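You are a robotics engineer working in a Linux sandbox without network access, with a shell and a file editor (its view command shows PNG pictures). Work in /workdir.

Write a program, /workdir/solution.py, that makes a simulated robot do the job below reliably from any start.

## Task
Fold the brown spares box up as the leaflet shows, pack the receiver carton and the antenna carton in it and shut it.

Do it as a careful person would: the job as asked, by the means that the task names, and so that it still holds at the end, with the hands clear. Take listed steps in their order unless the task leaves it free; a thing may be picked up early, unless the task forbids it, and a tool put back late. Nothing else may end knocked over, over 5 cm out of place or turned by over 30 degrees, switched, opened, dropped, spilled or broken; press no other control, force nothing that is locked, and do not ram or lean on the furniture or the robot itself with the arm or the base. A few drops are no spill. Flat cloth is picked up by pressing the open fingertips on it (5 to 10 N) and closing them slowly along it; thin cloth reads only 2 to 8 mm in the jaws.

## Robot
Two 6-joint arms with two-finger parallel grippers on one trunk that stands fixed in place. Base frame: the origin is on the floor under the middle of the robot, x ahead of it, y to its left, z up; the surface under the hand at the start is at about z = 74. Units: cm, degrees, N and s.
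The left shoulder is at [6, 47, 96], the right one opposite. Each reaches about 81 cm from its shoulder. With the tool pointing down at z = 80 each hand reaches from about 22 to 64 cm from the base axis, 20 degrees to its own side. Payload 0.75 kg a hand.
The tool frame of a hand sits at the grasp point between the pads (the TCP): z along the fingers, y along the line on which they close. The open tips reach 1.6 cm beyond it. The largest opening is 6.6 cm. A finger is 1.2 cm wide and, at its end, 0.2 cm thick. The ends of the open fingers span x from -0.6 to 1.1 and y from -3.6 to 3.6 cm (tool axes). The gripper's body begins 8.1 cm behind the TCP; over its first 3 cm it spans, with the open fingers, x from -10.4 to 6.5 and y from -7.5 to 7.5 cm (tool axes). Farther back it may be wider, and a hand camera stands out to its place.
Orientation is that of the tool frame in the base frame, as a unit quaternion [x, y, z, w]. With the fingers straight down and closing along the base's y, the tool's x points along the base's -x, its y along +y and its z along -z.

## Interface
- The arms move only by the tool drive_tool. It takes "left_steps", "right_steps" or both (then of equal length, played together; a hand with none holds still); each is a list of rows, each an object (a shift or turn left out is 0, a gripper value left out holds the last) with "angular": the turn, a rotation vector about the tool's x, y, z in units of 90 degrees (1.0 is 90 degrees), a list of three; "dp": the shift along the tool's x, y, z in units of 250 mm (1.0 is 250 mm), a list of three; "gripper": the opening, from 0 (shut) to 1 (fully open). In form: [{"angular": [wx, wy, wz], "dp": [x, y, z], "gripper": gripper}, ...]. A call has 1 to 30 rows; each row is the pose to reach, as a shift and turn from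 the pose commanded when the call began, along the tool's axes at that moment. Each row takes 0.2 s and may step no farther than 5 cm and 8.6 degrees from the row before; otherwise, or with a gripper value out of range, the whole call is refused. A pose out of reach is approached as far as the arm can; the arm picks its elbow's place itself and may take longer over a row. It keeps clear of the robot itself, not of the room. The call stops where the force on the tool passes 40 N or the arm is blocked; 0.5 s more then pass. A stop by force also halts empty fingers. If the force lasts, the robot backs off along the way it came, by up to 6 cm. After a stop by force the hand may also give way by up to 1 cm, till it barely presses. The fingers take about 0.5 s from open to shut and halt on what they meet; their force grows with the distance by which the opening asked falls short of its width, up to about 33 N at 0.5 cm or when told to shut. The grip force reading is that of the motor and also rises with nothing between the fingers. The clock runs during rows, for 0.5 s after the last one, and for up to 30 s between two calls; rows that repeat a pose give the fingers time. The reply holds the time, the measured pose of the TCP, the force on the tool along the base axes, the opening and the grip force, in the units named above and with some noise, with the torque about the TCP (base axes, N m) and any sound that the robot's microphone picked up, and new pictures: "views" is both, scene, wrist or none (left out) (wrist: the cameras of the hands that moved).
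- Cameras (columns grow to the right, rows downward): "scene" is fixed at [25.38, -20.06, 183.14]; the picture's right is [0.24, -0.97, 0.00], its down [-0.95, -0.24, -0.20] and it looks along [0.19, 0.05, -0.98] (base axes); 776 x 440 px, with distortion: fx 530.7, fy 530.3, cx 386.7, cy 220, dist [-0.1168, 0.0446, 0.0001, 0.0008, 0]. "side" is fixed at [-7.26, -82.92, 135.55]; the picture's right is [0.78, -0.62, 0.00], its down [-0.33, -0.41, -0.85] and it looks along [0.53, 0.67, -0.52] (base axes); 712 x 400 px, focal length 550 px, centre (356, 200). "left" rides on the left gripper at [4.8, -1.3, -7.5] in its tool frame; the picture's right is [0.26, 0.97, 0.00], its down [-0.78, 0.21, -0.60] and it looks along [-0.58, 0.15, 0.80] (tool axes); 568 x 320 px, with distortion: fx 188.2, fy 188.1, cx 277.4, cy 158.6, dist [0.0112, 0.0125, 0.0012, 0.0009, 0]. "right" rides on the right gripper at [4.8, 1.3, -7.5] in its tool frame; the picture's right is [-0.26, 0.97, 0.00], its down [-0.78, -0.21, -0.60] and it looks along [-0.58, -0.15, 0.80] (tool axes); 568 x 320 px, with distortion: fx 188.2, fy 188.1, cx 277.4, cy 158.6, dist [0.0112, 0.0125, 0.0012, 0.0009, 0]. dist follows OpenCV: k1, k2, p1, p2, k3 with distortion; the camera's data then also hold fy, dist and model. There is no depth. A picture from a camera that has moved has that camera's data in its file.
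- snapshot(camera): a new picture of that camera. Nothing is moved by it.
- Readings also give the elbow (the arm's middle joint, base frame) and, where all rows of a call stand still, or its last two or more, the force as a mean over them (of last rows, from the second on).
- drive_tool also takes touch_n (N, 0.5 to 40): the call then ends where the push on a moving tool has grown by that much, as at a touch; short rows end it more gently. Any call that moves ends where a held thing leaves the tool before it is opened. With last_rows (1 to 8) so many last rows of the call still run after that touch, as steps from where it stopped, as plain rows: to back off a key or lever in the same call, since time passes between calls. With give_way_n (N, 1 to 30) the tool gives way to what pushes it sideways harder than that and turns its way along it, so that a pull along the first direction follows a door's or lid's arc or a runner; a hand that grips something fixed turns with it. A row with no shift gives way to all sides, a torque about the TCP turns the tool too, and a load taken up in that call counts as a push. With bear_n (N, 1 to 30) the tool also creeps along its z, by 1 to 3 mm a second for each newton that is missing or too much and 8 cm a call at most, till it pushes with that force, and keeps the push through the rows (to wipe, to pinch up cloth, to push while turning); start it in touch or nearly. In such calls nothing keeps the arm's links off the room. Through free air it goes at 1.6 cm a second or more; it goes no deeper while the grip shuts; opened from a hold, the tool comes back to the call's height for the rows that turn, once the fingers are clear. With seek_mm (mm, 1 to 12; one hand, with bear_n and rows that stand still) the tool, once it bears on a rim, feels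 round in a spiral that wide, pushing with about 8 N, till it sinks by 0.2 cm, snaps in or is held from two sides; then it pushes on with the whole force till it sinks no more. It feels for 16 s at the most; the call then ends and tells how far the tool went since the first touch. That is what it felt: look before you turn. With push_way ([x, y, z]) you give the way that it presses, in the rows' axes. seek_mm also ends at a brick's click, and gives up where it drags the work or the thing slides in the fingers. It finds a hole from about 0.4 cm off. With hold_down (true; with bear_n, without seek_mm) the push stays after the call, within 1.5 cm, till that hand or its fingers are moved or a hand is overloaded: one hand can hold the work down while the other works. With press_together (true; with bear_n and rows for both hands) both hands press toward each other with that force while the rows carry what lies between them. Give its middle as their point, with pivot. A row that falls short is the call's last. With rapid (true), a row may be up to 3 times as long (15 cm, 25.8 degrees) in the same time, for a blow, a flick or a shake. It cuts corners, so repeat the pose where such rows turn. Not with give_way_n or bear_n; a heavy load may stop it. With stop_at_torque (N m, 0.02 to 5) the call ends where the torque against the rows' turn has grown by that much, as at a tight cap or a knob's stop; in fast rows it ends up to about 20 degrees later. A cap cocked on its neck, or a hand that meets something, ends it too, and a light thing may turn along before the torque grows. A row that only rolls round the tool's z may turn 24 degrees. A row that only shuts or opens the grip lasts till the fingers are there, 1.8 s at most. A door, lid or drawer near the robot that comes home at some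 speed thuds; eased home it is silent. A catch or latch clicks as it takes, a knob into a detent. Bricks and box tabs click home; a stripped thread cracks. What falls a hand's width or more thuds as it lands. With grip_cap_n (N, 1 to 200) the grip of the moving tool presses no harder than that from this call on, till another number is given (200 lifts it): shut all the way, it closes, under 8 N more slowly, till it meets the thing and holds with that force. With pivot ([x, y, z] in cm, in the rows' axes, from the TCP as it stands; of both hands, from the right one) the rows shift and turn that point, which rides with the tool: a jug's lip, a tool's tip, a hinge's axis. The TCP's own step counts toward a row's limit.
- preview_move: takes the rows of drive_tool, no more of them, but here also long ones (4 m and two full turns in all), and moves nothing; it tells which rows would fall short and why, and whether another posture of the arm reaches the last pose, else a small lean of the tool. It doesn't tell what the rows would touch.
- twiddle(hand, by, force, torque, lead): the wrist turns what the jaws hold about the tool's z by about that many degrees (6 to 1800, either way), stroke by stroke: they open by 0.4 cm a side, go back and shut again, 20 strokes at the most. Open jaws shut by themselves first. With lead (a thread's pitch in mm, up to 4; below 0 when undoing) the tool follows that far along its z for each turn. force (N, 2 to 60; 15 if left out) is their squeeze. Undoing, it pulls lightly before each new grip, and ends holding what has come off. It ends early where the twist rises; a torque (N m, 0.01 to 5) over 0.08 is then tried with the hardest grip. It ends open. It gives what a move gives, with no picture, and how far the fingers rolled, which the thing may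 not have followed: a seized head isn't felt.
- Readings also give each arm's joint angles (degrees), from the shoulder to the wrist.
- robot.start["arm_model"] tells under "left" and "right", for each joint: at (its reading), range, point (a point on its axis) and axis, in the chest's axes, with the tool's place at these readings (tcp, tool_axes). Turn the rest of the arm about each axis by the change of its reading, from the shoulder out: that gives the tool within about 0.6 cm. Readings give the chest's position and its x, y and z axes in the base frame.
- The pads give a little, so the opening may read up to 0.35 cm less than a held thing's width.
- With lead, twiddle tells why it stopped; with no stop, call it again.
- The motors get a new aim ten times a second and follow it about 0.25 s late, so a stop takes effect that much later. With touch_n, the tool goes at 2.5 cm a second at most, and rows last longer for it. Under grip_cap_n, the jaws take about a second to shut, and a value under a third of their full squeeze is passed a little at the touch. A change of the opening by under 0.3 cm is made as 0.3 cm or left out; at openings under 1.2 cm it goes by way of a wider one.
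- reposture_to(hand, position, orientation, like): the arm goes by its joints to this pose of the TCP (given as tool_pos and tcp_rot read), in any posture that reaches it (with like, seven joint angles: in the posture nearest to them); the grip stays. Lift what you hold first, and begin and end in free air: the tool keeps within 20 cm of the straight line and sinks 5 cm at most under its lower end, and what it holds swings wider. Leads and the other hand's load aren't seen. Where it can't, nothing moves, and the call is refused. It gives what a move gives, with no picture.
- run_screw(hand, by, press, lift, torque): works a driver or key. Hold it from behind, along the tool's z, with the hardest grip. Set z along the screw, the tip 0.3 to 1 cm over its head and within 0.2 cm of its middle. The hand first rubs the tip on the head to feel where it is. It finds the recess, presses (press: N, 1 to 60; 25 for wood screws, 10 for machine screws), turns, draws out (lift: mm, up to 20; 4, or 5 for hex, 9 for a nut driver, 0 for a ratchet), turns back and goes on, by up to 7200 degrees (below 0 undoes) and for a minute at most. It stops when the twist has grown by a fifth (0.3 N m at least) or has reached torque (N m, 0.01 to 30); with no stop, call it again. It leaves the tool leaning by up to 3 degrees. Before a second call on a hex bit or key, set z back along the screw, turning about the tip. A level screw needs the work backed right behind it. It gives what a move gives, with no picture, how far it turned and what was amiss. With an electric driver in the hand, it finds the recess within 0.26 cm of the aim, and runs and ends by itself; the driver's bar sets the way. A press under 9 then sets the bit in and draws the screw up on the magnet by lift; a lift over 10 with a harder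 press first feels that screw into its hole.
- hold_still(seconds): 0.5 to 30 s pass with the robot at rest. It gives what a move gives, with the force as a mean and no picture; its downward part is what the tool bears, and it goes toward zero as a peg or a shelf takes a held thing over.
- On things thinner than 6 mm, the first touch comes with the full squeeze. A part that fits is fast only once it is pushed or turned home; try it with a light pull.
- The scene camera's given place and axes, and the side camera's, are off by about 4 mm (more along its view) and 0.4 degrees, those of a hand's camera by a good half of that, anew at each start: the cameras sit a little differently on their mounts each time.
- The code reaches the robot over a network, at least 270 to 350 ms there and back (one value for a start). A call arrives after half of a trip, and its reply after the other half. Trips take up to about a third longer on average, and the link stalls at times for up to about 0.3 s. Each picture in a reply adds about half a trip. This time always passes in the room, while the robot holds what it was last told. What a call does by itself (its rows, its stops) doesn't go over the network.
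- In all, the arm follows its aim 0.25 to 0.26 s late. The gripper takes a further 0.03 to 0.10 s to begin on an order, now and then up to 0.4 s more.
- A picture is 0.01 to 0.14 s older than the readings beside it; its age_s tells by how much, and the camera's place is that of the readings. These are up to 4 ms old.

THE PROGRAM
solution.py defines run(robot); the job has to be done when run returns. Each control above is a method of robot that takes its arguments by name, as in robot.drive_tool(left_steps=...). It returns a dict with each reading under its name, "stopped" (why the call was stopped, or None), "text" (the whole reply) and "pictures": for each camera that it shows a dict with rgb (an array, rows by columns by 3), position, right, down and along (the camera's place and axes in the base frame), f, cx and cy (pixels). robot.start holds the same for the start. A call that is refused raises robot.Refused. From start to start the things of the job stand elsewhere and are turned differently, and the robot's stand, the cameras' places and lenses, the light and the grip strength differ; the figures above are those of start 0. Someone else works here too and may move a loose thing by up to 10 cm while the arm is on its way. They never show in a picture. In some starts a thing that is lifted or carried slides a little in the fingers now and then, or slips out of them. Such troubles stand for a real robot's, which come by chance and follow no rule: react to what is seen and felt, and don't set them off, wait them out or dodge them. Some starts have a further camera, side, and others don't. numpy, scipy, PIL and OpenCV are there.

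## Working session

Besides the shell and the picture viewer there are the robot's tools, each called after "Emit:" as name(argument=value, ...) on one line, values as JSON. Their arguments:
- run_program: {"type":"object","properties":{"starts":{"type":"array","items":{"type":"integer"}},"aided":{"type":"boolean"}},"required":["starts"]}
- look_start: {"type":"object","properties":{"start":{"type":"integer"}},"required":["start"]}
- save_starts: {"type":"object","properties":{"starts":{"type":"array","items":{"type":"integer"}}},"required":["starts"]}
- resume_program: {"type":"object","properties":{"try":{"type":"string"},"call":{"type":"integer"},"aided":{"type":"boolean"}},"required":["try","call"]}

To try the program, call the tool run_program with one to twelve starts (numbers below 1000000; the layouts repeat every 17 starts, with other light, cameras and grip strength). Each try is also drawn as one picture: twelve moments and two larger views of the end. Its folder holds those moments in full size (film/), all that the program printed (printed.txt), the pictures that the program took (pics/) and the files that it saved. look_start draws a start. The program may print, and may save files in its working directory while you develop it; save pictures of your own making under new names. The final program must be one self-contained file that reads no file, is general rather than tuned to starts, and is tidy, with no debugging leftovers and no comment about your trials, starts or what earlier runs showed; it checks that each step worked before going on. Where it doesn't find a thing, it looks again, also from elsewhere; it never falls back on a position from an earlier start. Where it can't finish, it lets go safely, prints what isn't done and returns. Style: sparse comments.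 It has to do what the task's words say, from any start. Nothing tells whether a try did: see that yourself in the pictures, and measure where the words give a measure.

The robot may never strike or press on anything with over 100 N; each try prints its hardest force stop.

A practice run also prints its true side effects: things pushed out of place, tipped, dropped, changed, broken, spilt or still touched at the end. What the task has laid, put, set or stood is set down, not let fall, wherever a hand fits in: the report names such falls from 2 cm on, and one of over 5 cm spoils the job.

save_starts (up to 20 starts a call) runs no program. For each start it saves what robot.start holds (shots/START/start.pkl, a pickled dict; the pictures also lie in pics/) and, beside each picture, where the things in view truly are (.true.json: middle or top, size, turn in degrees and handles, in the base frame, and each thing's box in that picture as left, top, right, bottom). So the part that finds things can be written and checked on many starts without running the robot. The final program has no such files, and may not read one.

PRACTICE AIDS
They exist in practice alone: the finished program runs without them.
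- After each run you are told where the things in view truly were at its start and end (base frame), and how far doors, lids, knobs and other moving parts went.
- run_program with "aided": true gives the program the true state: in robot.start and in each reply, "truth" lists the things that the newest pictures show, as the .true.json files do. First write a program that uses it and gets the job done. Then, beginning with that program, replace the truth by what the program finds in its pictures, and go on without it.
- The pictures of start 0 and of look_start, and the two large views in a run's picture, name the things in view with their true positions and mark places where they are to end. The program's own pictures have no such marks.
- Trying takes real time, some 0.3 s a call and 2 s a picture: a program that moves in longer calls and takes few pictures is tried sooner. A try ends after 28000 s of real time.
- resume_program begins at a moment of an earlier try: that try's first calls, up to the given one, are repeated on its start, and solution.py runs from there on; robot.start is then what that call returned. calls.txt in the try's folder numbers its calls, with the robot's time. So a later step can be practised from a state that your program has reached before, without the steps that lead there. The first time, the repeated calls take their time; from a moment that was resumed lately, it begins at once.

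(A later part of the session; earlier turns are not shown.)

```bash
cd /workdir && ls && wc -l dev/*.py solution.py
```

```text
a.png
b.png
dev
m0.png
m1.png
m2.png
mk.sh
pics
rs.sh
runs
shots
solution.py
start0
tab.py
    27 dev/aid.py
    17 dev/base.py
    80 dev/bot.py
    79 dev/bot_old.py
    38 dev/cal.py
    28 dev/cal2.py
    20 dev/cart.py
    10 dev/data.py
    25 dev/e1.py
    31 dev/e2.py
    21 dev/e3.py
    54 dev/e4.py
    31 dev/e5.py
    14 dev/e6.py
    17 dev/e7.py
     8 dev/e8.py
    17 dev/e9.py
    58 dev/eyes.py
     9 dev/fl.py
    14 dev/fo.py
    48 dev/hand.py
   422 dev/job.py
   331 dev/job_old.py
    33 dev/kin.py
   467 dev/lib.py
    13 dev/maps.py
    17 dev/mont.py
    32 dev/ov.py
    10 dev/rect.py
    48 dev/rep.py
    48 dev/shade.py
   188 dev/st.py
     2 dev/state.py
    10 dev/sub.py
    36 dev/t.py
    14 dev/t1.py
    12 dev/t2.py
     9 dev/t3.py
    15 dev/t4.py
     6 dev/txt.py
    21 dev/util.py
   136 dev/vis.py
   889 solution.py
  3405 total
```

```bash
cd /workdir && cat dev/job.py
```

```text
WORK_X, SIDES_Y, FRONT_Y, LID_Y = 38.5, -8, 1, 8
SPOTS = {'receiver': 53, 'antenna': 43}
LOW, HIGH = 2.6, 8.6
SEATS = {'receiver': 3.1, 'antenna': -2.8}
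def spring_back(angle): return 0.64 * angle - 8.8
def front_point(a, b, c, d=4.4):
    """A point on the outer face of the inner wall, d from its crease, with the three front creases at a, b and c."""
    P = np.array([0, -8.7, CARD / 2])
    for r, t in ((5.68, a), (0.72, a + b), (d, a + b + c), (CARD / 2, a + b + c - 90)): P += r * np.array([0, -cd(t), sd(t)])
    return P
def lid_point(a, b=0, d=16.34, c=0, r=0):
    """A point on the outer face of the lid (d along it) or its flap (r), with the back, lid and flap creases at a, b and c."""
    P = np.array([0, 8.65, CARD / 2])
    for length, t in ((5.71, a), (d, a + b), (r, a + b + c), (CARD / 2, a + b + c - 90)): P += length * np.array([0, cd(t), sd(t)])
    return P
class Job:
    def __init__(s, robot):
        s.B = Bot(robot); s.eyes = Eyes(s.B); s.L, s.R = Hand(s, 'left'), Hand(s, 'right')
        s.box = s.edge = s.sight = s.carried = None; s.cartons = {}
    @property
    def inner_x(s): return max(34, s.edge + 10)
    def park(s): s.L.park(); s.R.park()
    def survey(s):
        """Pictures of the table: first the scene camera's, then the hands' from above."""
        s.park(); yield s.eyes.take('scene')
        for H, y in (s.L, 20), (s.R, -20):
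            H.travel(np.array([30, y, 105.]), DOWN); view = s.eyes.take(H.h); H.park(); yield view
    def look(s, *creases):
        """Finds the box, and checks these creases against the picture."""
        for view in s.survey():
            s.edge = s.edge or table_edge(view); s.sight = Sight(view, s.edge)
            box, score = s.sight.find(s.box, 13, 14) if s.box else (Blank(0, 0, 0), 0)
            if score < 0.5: box, score = s.sight.find(Blank(50, -10, 180, box.fold), 35, 180)
            if score > 0.3: break
        else: raise Stopped('the box is not in sight')
        for _ in range(3):
            s.box = box
            for k in creases: box = likeliest([s.sight], box, [{k: a} for a in range(0, 100, 10)], 15)
            if box is s.box: break
            box = s.sight.find(box, 2, 2)[0]
        s.B.log[-1][2]['box'] = vars(s.box.folded({})); tell(s, f'look {score:.2f} ' + ' '.join(f'{nick(k)}:{s.box.fold.get(k, 0):.0f}' for k in creases if len(creases) < 5)) #D
    def confirm(s):
        """Before the first touch: is the box still where it was seen?"""
        if any(force.any() for _, _, force in s.B.aim.values()): return
        sight = Sight(s.eyes.take('scene'), s.edge)
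        dbg(f'  [{len(s.B.log) - 1}] confirm {sight.find(s.box, 12, 6)[1]:.2f} {sight.shifted(s.box, 0.75)[0]:.2f}') #D
        if sight.find(s.box, 12, 6)[1] > sight.shifted(s.box, 0.75)[0] + 0.12: raise Stopped('the box was moved')
    def angle(s, k): return s.box.fold.get(k, 0)
    def expect(s, creases, angle):
        """Looks whether the creases have come to rest at about this angle."""
        s.box.fold.update(dict.fromkeys(creases, angle)); s.look(*creases)
        if min(map(s.angle, creases)) < 45: raise Stopped('the card did not stay folded')
    def recover(s):
        if s.carried: s.put_back()
        for H in s.L, s.R: H.let_go()
        s.park()
    def calibrate(s, every):
        before = s.box; views = []
        poses = [(jaw, x, y, *tilt) for jaw, x, y in ((TO_FRONT, 0, 10), (AHEAD, 4, 12), (TO_LID, 0, 4)) for tilt in ((-22, 0, 10), (22, -22, 15), (0, 25, 12))]
        for H in (s.R, s.L):
            for jaw, x, y, ax, ay, z in poses[::every]:
                for shift in range(0, 33, 2):
                    p, R, o = H.at((x, y - 12 * (H is s.L), z), lean(ax, ay - 15 * (H is s.L), jaw), grip=OPEN)
                    p[:2] += shift * unit(SH[H.h][:2] + [20, 0] - p[:2]); p[0] = max(p[0], 31)
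                    if s.B.reaches(H.h, p, R):
                        H.travel(p, R, o, z=90); views.append(s.eyes.take(H.h)); break
            H.park()
        s.look()
        if np.linalg.norm(s.box.c - before.c) > 0.5 or abs(s.box.yaw - before.yaw) > 1.5: raise Stopped('the box was moved')
        view = s.eyes.take('scene'); s.box = s.eyes.calibrate([view] + views, s.box); s.edge = table_edge(view)
        dbg('  edge', s.edge, 'dense', s.box.local(Sight(view, s.edge).find(s.box, 2, 2)[0].c)) #D
        tell(s, 'calibrated') #D
    def find_carton(s, name):
        for view in s.survey():
            c, score = search_carton(view, name)
            dbg(f'[{len(s.B.log) - 1}] {view.cam} {name} {c.x:.1f} {c.y:.1f} {c.yaw} {score:.2f}') #D
            if score > (0.55 if name == 'receiver' else 0.45): break
        else: raise Stopped(f'the {name} carton is not in sight')
        s.cartons[name] = c
    def in_box(s, c): return s.angle('front') > 45 and np.abs(s.box.local(c.c)).max() < 8
    def fetch(s, name):
        """Takes a carton by its long sides with the left hand and lifts it clear."""
        R = lean(0, 0)
        for _ in range(5):
            if name not in s.cartons: s.find_carton(name)
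            c = s.cartons.pop(name); c.yaw = (c.yaw - 90) % 180 + 90; H = s.L.on(c); floor = CARD * s.in_box(c)
            if not H.reaches((0, 0, 0), R):
                s.drag(c, c.c + 9 * unit((SH['left'] - c.c) * [1, 1, 0]), 40); continue
            if floor and np.linalg.norm(c.c - s.box.c) > 3.6:
                s.R.hold((0, 11.5, CARD), lean(0, 25)); s.drag(c, s.box.c, 0); continue
            H.travel(*H.at((3.5, 0, 9), R, grip=OPEN))
            seen, score = search_carton(s.eyes.take(H.h), name, c)
            t = true_state(s.B.last)[2].get(name + ' carton'); dbg(f'[{len(s.B.log) - 1}] hover {name} {seen.x:.1f} {seen.y:.1f} {seen.yaw} {score:.2f}', t and (t['centre'], t['yaw'] % 180)) #D
            if score < (0.25 if floor else 0.42): continue
            seen.yaw = (seen.yaw - c.yaw + 90) % 180 - 90 + c.yaw
            if np.linalg.norm(seen.c - c.c) < 2 and abs(seen.yaw - c.yaw) < 20: break
            s.cartons[name] = seen
        else: raise Stopped(f'the {name} carton does not stay put')
        H = s.L.on(seen)
        H.go(H.at((0, 0, 7), R), H.at((0, 0, 2.5), R), v=2, hold=2, free=True)
        H.go(H.at((0, 0, floor + 0.45), R), v=0.7, hold=2)
        H.go(H.at((0, 0, floor + 0.45), R, grip=0), hold=5, grip_cap_n=15)
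        peek(s, H.h, f'gripped {H.w} {H.squeeze} {H.tip()}') #D
        s.carried = name; s.carry(seen, HIGH if floor else LOW)
        return seen
    def carry(s, place, height):
        """Moves the held carton level to above this place, and checks that it is still held."""
        H = s.L.on(place); name = s.carried
        try:
            H.go(H.at((0, 0, height), lean(0, 0)), v=2.5 if height > 2 else 1, hold=2, carry=True, free=True)
        finally:
            if abs(H.w - CARTONS[name][1]) > 0.6: s.carried = None
        if not s.carried: raise Stopped(f'the {name} carton is not in the jaws')
    def drag(s, c, goal, tilt):
        """Slides a carton that can't be gripped where it lies."""
        H = s.L.on(Blank(c.x, c.y, 180)); way = H.thing.local(goal); R = lean(*(tilt * unit(way)[:2]))
        H.hold((0, 0, THICK), R, 0, 5)
        H.go(H.at(H.tip() + way, R, F=-5 * Z), v=1, hold=2, free=True); H.lift()
    def set_down(s, place, floor):
        H = s.L.on(place); R = lean(0, 0); P = np.array([0, 0, floor + 0.45]); name = s.carried
        s.carry(place, floor + 1.25); s.carried = None
        H.go(H.at(P - 0.15 * Z, R), v=0.4, hold=1)
        peek(s, H.h, f'down {H.w} {H.squeeze} {H.tip()}') #D
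        H.go(H.at(P, R, grip=CARTONS[name][1] + 0.7), hold=3)
        H.go(H.at(P + 2 * Z, R), v=0.7, grip_cap_n=200); H.go(H.at(P + 9 * Z, R), v=2, hold=1, free=True)
        s.cartons[name] = place
    def put_back(s):
        """Carries the held carton to its spot beside the work."""
        x, y, z = s.B.pose('left')[0]; spot = Blank(max(30, s.edge + 8.5), SPOTS[s.carried], 180)
        height = HIGH if z > TABLE + 6 or s.in_box(Blank(x, y, 0)) else LOW
        for place in Blank(x, y, 180), Blank(spot.x, y, 180), spot: s.carry(place, height)
        s.set_down(spot, 0)
    def put_aside(s, name):
        s.fetch(name); s.put_back()
    def slide(s, x, y):
        H = s.R; R = lean(0, 10)
        for _ in range(3):
            if np.hypot(s.box.x - x, s.box.y - y) < 1.2: break
            H.hold((0, 3, CARD), R, 1.5, 8)
            P = H.tip(); s.box.x, s.box.y = x, y
            for _ in range(2): H.go(H.at(P, R, F=-8 * Z), v=1.2, hold=2, free=True)
            s.look()
    def place_box(s, x, y):
        s.slide(x, y)
        if abs(s.box.yaw % 360 - 180) > 5: s.square(x, y); s.slide(x, y)
    def lay_out(s):
        s.look(); s.place_box(s.inner_x, SIDES_Y)
    def square(s, x, y):
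        walled = s.box.fold.get('front', 0) > 45
        grips = [(s.L, (0, -2 if walled else -11.5, CARD), lean(0, -25)), (s.R, (0, 24 if walled else 19, CARD), lean(0, 10))]
        for H, P, R in grips: H.hold(P, R, 1.5, 7)
        b = s.box; steps = [Blank(b.x, b.y, a) for a in np.linspace(b.yaw % 360, 180, 8)] + [Blank(x, y, 180)]
        ways = {H.h: [H.on(b).at(H.tip(), R, F=-7 * Z, n=2) for b in steps] for H, P, R in grips}
        s.B.go(**ways, hold=2, free=True)
        for _ in range(2): s.B.go(**{h: way[-1:] for h, way in ways.items()}, hold=1, free=True)
        s.box = Blank(x, y, 180, b.fold); s.look()
    def pinch(s, H, edge, out, jaws, span, top=42):
        """Starts a crease: grips the panel between its edge and the card beyond the crease, and rolls it up."""
        out = np.array([*out, 0.]); axis = np.cross(out, Z); w = min(span + 0.9, OPEN)
        start = np.array([*edge, CARD]) - (w - 0.3) * out; N = -19 * Z - 4 * out
        ori = lambda a: rot(axis, a - np.degrees(0.33 / w)) @ lean(0, 0, jaw)
        for jaw in jaws:
            if all(H.reaches(start + 3 * out, ori(a), 0) for a in (0, top)): break
        k = np.sign(np.dot(out[:2], jaw))
        H.travel(*H.at(start + 7 * Z, ori(0), -k, grip=w))
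        peek(s, H.h, f'hover {jaw}') #D
        H.land(start, ori(0), -k, 19); P = H.tip(-k)
        H.go(H.at(P, ori(0), -k, w - 0.35, grip=w - 1.05, F=N), hold=4, grip_cap_n=11)
        log = [P - start, H.w, H.squeeze] #D
        for a in np.arange(6, top + 1, 6):
            P[2] = H.tip(-k)[2]
            H.go(H.at(P, ori(a), -k, H.w, grip=w - 1.4 if a == 30 else None, F=N), w=3, hold=1, grip_cap_n=11 if a < 24 else 8)
            log.append((H.w, H.squeeze)) #D
            if H.squeeze < 1.5: break
        peek(s, H.h, f'rolled {H.tip(-k) - start} {log}') #D
        P = H.tip(-k)
        H.go(H.at(P, ori(a), -k, F=-3 * Z, n=3), H.at(P + 0.6 * Z, ori(a), -k, grip=OPEN, n=2), hold=1)
        H.go(H.at(P + 3 * Z - out, ori(a - 10), -k), H.at(P + 7 * Z, ori(0), -k), v=1.5, grip_cap_n=200)
        if a < 36: raise Stopped('the card slipped out of the pinch')
    def side(s, u):
        s.place_box(s.inner_x if u < 0 else WORK_X, SIDES_Y)
        if s.angle(('side', u)) < 25:
            s.pinch(s.R, (13.85 * u, 4), (u, 0), [TO_FRONT, TO_LID], 5.7); s.box.fold['side', u] = 19; s.look()
        H = s.R; k = -u; R = lean(0, 15, TO_LID); y = 3
        s.L.hold((0, -6, CARD), lean(0, -35, TO_FRONT), force=18)
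        def way(a):
            r = 5.7 if a < 90 else 4.4; drop = 1.3 * (a < 90)
            return (u * (8.15 + r * cd(a) + .15 * sd(a)), y, 0.15 + r * sd(a) - .15 * cd(a) - drop)
        H.travel(*H.at((u * 14.6, y, 7), R, k, grip=OPEN))
        H.go(H.at((u * 14.6, y, 0.6), R, k), v=1.5, hold=2, free=True)
        H.go(H.at(way(17), R, k, F=-5 * u * X), v=.5, hold=2)
        H.go(*[H.at(way(a), R, k, F=-5 * u * X) for a in (30, 45, 60)], v=.6, hold=1)
        H.go(H.at(way(80), R, k), H.at(way(90), R, k), H.at(way(105), R, k), v=1, hold=1, free=True)
        peek(s, H.h, f'mid {H.tip(k) - way(105)}') #D
        H.go(H.at(way(120), R, k), v=1, hold=1, free=True)
        for _ in range(3): H.go(H.at(way(134), R, k), hold=2, free=True)
        s.B.call('hold_still', seconds=3)
        peek(s, H.h, f'over {H.tip(k) - way(134)}') #D
        H.go(*[H.at(way(a), R, k) for a in (120, 105, 90)], H.at((u * 10.7, y, 4.8), R, k), H.at((u * 10.7, y, 8), R, k), v=1.5)
        s.expect([('side', u)], 74)
    def start_inner(s):
        s.place_box(WORK_X - 0.5, FRONT_Y)
        s.pinch(s.L, (0, -20.6), (0, -1), [AHEAD], 5.7); s.box.fold['inner'] = 15; s.look()
    def ear(s, H, u, v, start, top):
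        side = 89 if start else 74; R = lean(-u * max(0, (top - 150) + (side - 85)), 40 * v, (v, 0))
        def way(a, off=0.45, t=0.9):
            r = np.interp(a, [90, 148], [5.2, 4.6])
            e = r * cd(a) + off * sd(a); n = r * sd(a) - off * cd(a)
            return np.array([u * (8.15 + t * cd(side) - n * sd(side)), v * (8.35 + e), max(1.1, 0.15 + t * sd(side) + n * cd(side))])
        P = way(start, 2.4 if start else 3.8)
        H.travel(*H.at(P + 7 * Z, R, grip=0)); H.go(H.at(P, R), v=1.5, hold=1, free=True)
        H.go(*[H.at(way(a), R) for a in range(start, top - 10, 15)], v=1, hold=1, free=True)
        H.go(H.at(way(top), R), hold=3, free=True)
        peek(s, H.h, f'ear {H.tip() - way(top)}') #D
        H.go(*[H.at(way(a), R) for a in (145, 130, 115, 100, 85, 70)], H.at(way(70) + 6 * Z, R), v=1.5)
    def ears(s, v):
        if v > 0: H = s.R; s.L.hold((0, -4, CARD), lean(0, -35))
        else: H = s.L; s.R.hold((0, 11.5, CARD), lean(0, 25))
        for u in (1, -1):
            if s.angle(('ear', u, v)) < 60: s.ear(H, u, v, 0, 146)
        s.expect([('ear', u, v) for u in (1, -1)], 79)
    def raise_front(s):
        H = s.L; k = -1; way = front_point; R = lean(0, -50)
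        s.R.hold((0, 3, CARD), lean(0, 25, TO_LID), 0, 12)
        H.travel(*H.at((0, -22, 7), R, k, grip=0)); H.go(H.at((0, -22, 0.7), R, k), v=1.5, hold=2, free=True)
        H.go(H.at((0, -19.3, 0.7), R, k), *[H.at(way(*a), R, k) for a in ((15, 3, 20), (30, 4, 22), (45, 5, 23), (65, 6, 24), (82, 6, 24))], v=.8, hold=1, free=True)
        peek(s, H.h, 'up') #D
        H.go(*[H.at(way(*a), R, k) for a in ((65, 3, 18), (45, 0, 14), (30, 0, 14))], v=1.5, hold=1, free=True)
        s.R.lift(8); s.box.fold.update(front=39, inner=16)
        peek(s, H.h, 'rest') #D
    def front(s):
        H = s.L; k = -1; way = front_point; R = lean(0, -42)
        if s.angle('inner') < 50:
            s.raise_front(); s.brace()
            H.go(H.at(way(42, 0, 14, 2.8), R, k, grip=0), H.at(way(55, 3, 18, 2.8), R, k, grip=0), H.at(way(62, 4, 20, 2.8), R, k, grip=6, n=8), *[H.at(way(*a, 2.8), R, k, grip=6) for a in ((75, 6, 24), (89, 9, 28))], v=.8, hold=1, free=True)
            peek(s, H.h, 'up') #D
            H.go(H.at(way(90, 25, 36, 2.8), R, k, grip=6, n=6), hold=1)
        else:
            s.brace(); R = lean(0, -55); outside = lambda a: (0, -8.85 - 3 * cd(a), 0.15 + 3 * sd(a))
            H.travel(*H.at((0, -16, 8), R, 1, grip=OPEN)); H.go(H.at((0, -16, 1), R, 1), v=1.5, hold=1, free=True)
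            H.go(*[H.at(outside(a), R, 1) for a in (25, 45, 65, 88)], v=0.6, hold=1, free=True)
            peek(s, H.h, 'up again') #D
        s.box.fold.update(front=40, top=25, inner=90); s.roll(); s.R.lift(6)
        s.box.fold.update({('side', u): 89 for u in (1, -1)}, front=90, top=88, inner=92)
        s.box.fold.update({('ear', u, -1): 90 for u in (1, -1)}); s.expect(['front'], 90)
    def brace(s):
        """Holds both sides upright by drawing the back ears together under the right hand's fingers."""
        H = s.R; R = lean(0, 60, TO_FRONT); at = lambda z, **more: H.at((0, 4.2, z), R, **more)
        stroke = (5.6, 6.6, 3), (5.2, 6.6, 6), (4.9, 5.8, 7), (4.6, 5.0, 8), (4.3, 4.2, 10), (4.2, 3.5, 12), (4.1, 2.9, 13), (4.0, 2.5, 14)
        H.travel(*at(11, grip=OPEN))
        for n in (6, 8):
            H.go(at(7.5), v=0.7); H.go(at(7.5, grip=OPEN), hold=3, free=True)
            peek(s, H.h, f'above {H.tip()}') #D
            H.go(*[at(z, grip=w, F=-f * Z, n=m) for z, w, f in stroke[:n] for m in (3, 2)], hold=1)
            peek(s, H.h, f'braced {H.tip()} {H.w} {H.squeeze}') #D
    def straddle(s, b, c, d, tilt, **more):
        """The left hand's pose with one fingertip on the inner wall and the other outside the upright front wall."""
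        P = front_point(89.5, b, c, d)
        return s.L.at(P, lean(0, -tilt), -1, grip=min((P[1] + 9.0) / cd(tilt), 6), **more)
    def roll(s):
        """Rolls the inner wall over the ears, squeezes it to the front wall and presses its tabs home."""
        H = s.L
        for pose in (50, 40, 2.8, 40), (72, 42, 2.8, 25), (85, 45, 3.4, 10), (88, 48, 4.4, 3), (88, 55, 5, 0):
            H.go(s.straddle(*pose, n=6), hold=1)
        peek(s, H.h, f'rolled {H.tip(-1) - front_point(89.5, *pose[:3])} {H.w} {H.squeeze}') #D
        for w in (3.6, 2.9, 2.2, 1.5, 0.9, 0):
            H.go(H.at((0, -8.85 + max(w, 1) / 2, 1.3), lean(0, 0), grip=w, n=2), hold=2)
        peek(s, H.h, f'shut {H.w} {H.tip()} {H.squeeze}') #D
        s.box.x, s.box.y, _ = s.box.W(0, H.tip()[1] + 8.35, 0)
        for w in (2, 3, 5): H.go(H.at((0, -9.4 + w / 2, 1.5), lean(0, 0), grip=w, n=2), hold=1)
        peek(s, H.h, f'open {H.w} {H.tip()} {H.squeeze}') #D
        H.lift(8); s.steady(18)
        peek(s, H.h, f'pressed {H.w} {H.tip()} {H.squeeze}') #D
        if not s.B.heard('click'): raise Stopped('the tabs did not click')
    def steady(s, force=10): s.L.hold((0, -7.3, 6.0), lean(0, -50), 0, force)
    def square_ears(s):
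        s.steady()
        for u in (1, -1): s.ear(s.R, u, 1, 55, 162)
        s.expect([('ear', u, 1) for u in (1, -1)], 89)
    def start_flap(s):
        s.place_box(s.inner_x, LID_Y)
        s.pinch(s.R, (0, 35.6), (0, 1), [AHEAD], 4.9); s.box.fold['flap'] = 21; s.look()
    def back(s):
        s.square_ears(); s.start_flap()
        H = s.R; R = lean(0, 50); k = 1; way = lid_point; s.steady()
        H.travel(*H.at((0, 37, 7), R, k, grip=0)); H.go(H.at((0, 37, 0.7), R, k), v=1.5, hold=2, free=True)
        H.go(H.at((0, 34, 0.7), R, k), *[H.at(way(a, 3, c=22, r=3), R, k) for a in (8, 16, 24, 32)], v=1.2, hold=1, free=True)
        H.go(*[H.at(way(a, 3, c=22, r=3), R, k) for a in range(40, 97, 8)], v=2, hold=1, free=True)
        seen = likeliest([Sight(s.eyes.take('scene'), s.edge)], s.box, [dict(back=88, lid=12), dict(back=14, lid=80), dict(back=0, lid=0)])
        tell(s, f"up {seen.fold.get('back')}") #D
        H.go(*[H.at(way(a, 3, c=22, r=3), R, k) for a in range(88, 23, -8)], v=2.5, hold=1, free=True)
        P = H.tip(k); H.go(H.at(P + 5 * Y, R, k), H.at(P + 5 * Y + 12 * Z, R, k))
        R = lean(0, 0); inside = lambda a: way(a, 0, 8) + 0.3 * Z
        H.go(H.at(inside(45) + 14 * Z, R), H.at(inside(45) + 4 * Z, R), *[H.at(inside(a), R) for a in (45, 30, 15, 6)], v=2, hold=1, free=True)
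        H.land(inside(0), R, force=6); H.lift(12); s.look()
        if seen.fold.get('back') != 88: raise Stopped('the back wall did not rise')
    def over(s, hinge, out, jaw, top, tilt, span=4.9):
        H = s.R; out = np.array([*out, 0.]); k = np.sign(np.dot(out[:2], jaw)); R = lean(0, tilt, jaw); hinge = np.array([*hinge, 0.15])
        def way(a):
            r = span if a < 90 else span - 1.1
            return hinge + (r * cd(a) + .15 * sd(a)) * out + (r * sd(a) - .15 * cd(a) - 1.1 * (a < 90) + 0.3 * (a < 20)) * Z
        P = hinge + (span + 0.8) * out
        H.travel(*H.at(P + 7 * Z, R, k, grip=OPEN))
        H.go(H.at(P + 0.45 * Z, R, k), v=1.5, hold=2, free=True)
        H.go(H.at(way(17), R, k, F=-5 * out), v=.5, hold=2)
        H.go(*[H.at(way(a), R, k, F=-5 * out) for a in (30, 45, 60)], v=.6, hold=1)
        H.go(*[H.at(way(a), R, k) for a in np.arange(80, top - 4, 12)], v=1, hold=1, free=True)
        for _ in range(2): H.go(H.at(way(top), R, k), hold=2, free=True)
        peek(s, H.h, f'over {H.tip(k) - way(top)}') #D
        H.go(*[H.at(way(a), R, k) for a in np.arange(top - 15, spring_back(top) - 16, -15)], v=1.5)
        H.go(H.at(H.tip(k) + 0.7 * out, R, k), H.at(H.tip(k) + 0.7 * out + 5 * Z, R, k), v=1.5)
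    def hold_lid(s): s.L.hold((0, 16.5, CARD), lean(0, -31, TO_FRONT), force=18)
    def wing(s, u):
        s.place_box(s.inner_x if u < 0 else WORK_X, LID_Y)
        if s.angle(('wing', u)) < 25:
            s.pinch(s.R, (12.6 * u, 24), (u, 0), [TO_FRONT, TO_LID][::-u], 4.9); s.box.fold['wing', u] = 20; s.look()
        s.hold_lid(); s.over((7.7 * u, 24), (u, 0), TO_LID, 160, 15); s.expect([('wing', u)], 91)
    def flap(s):
        if s.angle('flap') < 10: s.start_flap()
        s.hold_lid(); s.over((0, 30.7), (0, 1), AHEAD, 107, 0)
        close = Sight(s.eyes.take('right'), s.edge); s.box.fold['flap'] = 55; s.look()
        s.box = likeliest([close, s.sight], s.box, [{'flap': a} for a in (0, 20, 45, 65)], 15)
        tell(s, f"flap {s.angle('flap')}") #D
        if s.angle('flap') < 40: raise Stopped('the flap did not stay folded')
    def pack(s, name):
        at = lambda y: Blank(*s.box.W(0, y, 0)[:2], s.box.yaw); seat = SEATS[name]
        if not s.in_box(s.fetch(name)):
            s.carry(at(-16), LOW); s.confirm(); s.carry(at(-16), HIGH)
        s.carry(at(seat), HIGH); s.set_down(at(seat), CARD); s.look()
        c, score = search_carton(s.sight.view, name, s.box, 8); del s.cartons[name]
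        t = true_state(s.B.last)[2].get(name + ' carton'); dbg('  carton', s.box.local(c.c), c.yaw, score, t and (s.box.local(t['centre']), t['yaw'] - s.box.yaw, t['tilt'])) #D
        if score < 0.25 or np.linalg.norm(c.c - at(seat).c) > 2: raise Stopped(f'the {name} carton is not in its place')
    def rear(s):
        """Lifts the lid by its flap till the back wall stands, then takes it lower down."""
        H = s.R; k = 1; way = lid_point; ori = lambda t: lean(0, np.interp(t, (70, 125), (50, 25))); R = ori(0)
        s.steady()
        if s.angle('back') + s.angle('lid') < 35:
            H.travel(*H.at((0, 36, 7), R, k, grip=0)); H.go(H.at((0, 35, 1.5), R, k), v=1.5, hold=2, free=True)
            H.go(*[H.at(way(a, 2, c=62, r=2), R, k) for a in (0, 8, 16, 24, 32)], v=1.2, hold=1, free=True)
            H.go(*[H.at(way(min(t, 90), max(t - 90, 5), c=62, r=2), ori(t), k) for t in range(40, 129, 8)], v=2, hold=2, free=True)
            peek(s, 'scene', 'up') #D
            H.go(*[H.at(way(a, b, c=56, r=2), ori(a + b), k) for a, b in ((85, 33), (78, 29), (70, 25), (62, 22), (54, 19), (46, 16), (38, 14), (30, 12))], v=2.5, hold=1, free=True)
        else: H.travel(*H.at((0, 36, 14), R, k, grip=0))
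        R = lean(0, 55); H.go(H.at(way(25, 10, 16), R, k), H.at(way(28, 12, 12), R, k), v=2, hold=1, free=True)
        H.go(*[H.at(way(a, 18, 12), R, k) for a in range(40, 91, 10)], v=2, hold=1, free=True)
        H.go(H.at(way(90, 28, 10), lean(0, 45), k), H.at(way(90, 32, 5.2), lean(0, 35), k), v=1.5, hold=1, free=True)
        s.box.fold.update(back=50, lid=30)
        peek(s, 'left', 'bent') #D
    def cup(s, phi, d=5.2):
        P = lid_point(89, 91 - phi, d)
        return s.R.at(P, lean(0, 35), 1, grip=min((8.95 - P[1]) / cd(35), OPEN))
    def watch_lid(s, lids, flaps):
        """Measures the box, its lid and its flap while the right hand holds them; gives whether the flap is in."""
        sight = Sight(s.eyes.take('scene'), s.edge); box = s.box.folded(dict(back=90, lid=np.mean(lids), flap=flaps[0]))
        for _ in range(2):
            box = sight.find(box, 2, 2)[0]
            box = likeliest([sight], box, [dict(lid=a, flap=c) for a in lids for c in flaps])
        s.box = box
        s.B.log[-1][2]['box'] = vars(s.box.folded({})); tell(s, f"watch {s.angle('lid')} {s.angle('flap')}") #D
        return s.angle('flap') > 70
    def tuck(s):
        """The left hand guides the flap's edge over the front wall while the right hand lowers the lid."""
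        L, R = s.L, s.R; T = lean(0, -27)
        L.go(L.at((0, -15, 7.8), T), hold=2, free=True)
        s.watch_lid(range(58, 76, 3), [55])
        R.go(s.cup(23), v=.3, hold=2, free=True)
        L.go(L.at((0, -12, 8), T), hold=2, free=True)
        L.go(L.at((0, -10.5, 8), T), L.at((0, -9, 7.2), T), L.at((0, -7.4, 6.6), T, F=2 * Y), v=.5, hold=2)
        peek(s, 'scene', f'horn {L.tip()}') #D
        s.B.go(left=[L.at((0, -7.4, 6.4), lean(0, -34), F=2 * Y, n=6)], right=[s.cup(16)], v=.2, hold=2)
        peek(s, 'scene', f'in {L.tip()}') #D
        s.B.go(left=[L.at((0, -7.7, 6.4), lean(0, -42), n=6)], right=[s.cup(10)], v=.2, hold=2)
        peek(s, 'scene', f'in {L.tip()}') #D
        L.go(L.at((0, -10, 7), lean(0, -42)), L.at((0, -17, 8), T), v=1.5)
        return s.watch_lid(range(68, 90, 4), [90, 55, 35])
    def shut(s):
        L, R = s.L, s.R; s.rear()
        R.go(s.cup(50), s.cup(40), s.cup(28), v=.4, hold=2, free=True)
        L.lift(1); L.go(L.at((0, -13.5, 7.8), lean(0, -45)), v=1.5)
        for _ in range(3):
            R.go(s.cup(23), v=.3, hold=2, free=True)
            if s.tuck(): break
        else: raise Stopped('the flap did not go in')
        T = lean(0, -15)
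        L.go(L.at((0, -14, 14), T), L.at((0, -6, 12), T), hold=1, free=True); L.go(L.at((0, -6.3, 6.1), T, F=-3 * Z), v=.3, hold=3)
        peek(s, 'scene', f'shut {L.tip()}') #D
        R.go(R.at(R.tip() + [0, 3, 4], lean(0, 35), grip=OPEN)); R.park(); L.lift(5); L.park()
        s.B.call('hold_still', seconds=3); s.box.fold.update(back=90, lid=90, flap=90); s.look('back', 'lid')
        if min(s.angle('back'), s.angle('lid')) < 85: raise Stopped('the lid sprang open')
    def steps(s):
        return [('find the blank', s.look), ('learn the arms\' errors', s.calibrate, 2),
                ('put the receiver carton aside', s.put_aside, 'receiver'), ('put the antenna carton aside', s.put_aside, 'antenna'),
                ('lay the blank square', s.lay_out), ('learn the arms\' errors', s.calibrate, 1),
                ('fold the far side up', s.side, -1), ('fold the near side up', s.side, 1), ('start the inner wall', s.start_inner),
                ('fold the back ears in', s.ears, 1), ('fold the front ears in', s.ears, -1), ('roll the front wall over', s.front),
                ('fold the back wall up', s.back), ('fold the far wing in', s.wing, -1), ('fold the near wing in', s.wing, 1), ('fold the flap in', s.flap),
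                ('pack the receiver carton', s.pack, 'receiver'), ('pack the antenna carton', s.pack, 'antenna'), ('shut the lid', s.shut)]
    def attempt(s, what, step, *args):
        for again in range(4):
            try:
                if again:
                    s.recover(); s.look(*[k for k in PANELS if k not in ('base', 'top', 'flap')])
                    dbg('  believed', {nick(k): a for k, a in s.box.fold.items()}) #D
                step(*args)
                return True
            except Stopped as why:
                print(f'Trouble ({what}): {why}')
                dbg(f'!! [{len(s.B.log) - 1}] {why}'); peek(s, 'scene') #D
        return False
def run(robot):
    job = Job(robot); steps = job.steps()
    first = unstash(job) #D
    for i, step in enumerate(steps):
        if i < first: continue #D
        stash(job, i); dbg(f'== [{len(job.B.log) - 1}] {step[0]}'); job.B.save() #D
        if not job.attempt(*step):
            print('Not done:', ', '.join(what for what, *_ in steps[i:]))
            try: job.recover()
            except Stopped as why: print('The hands could not be parked:', why)
            break
        if i == LAST: break #D
    job.B.save() #D
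```

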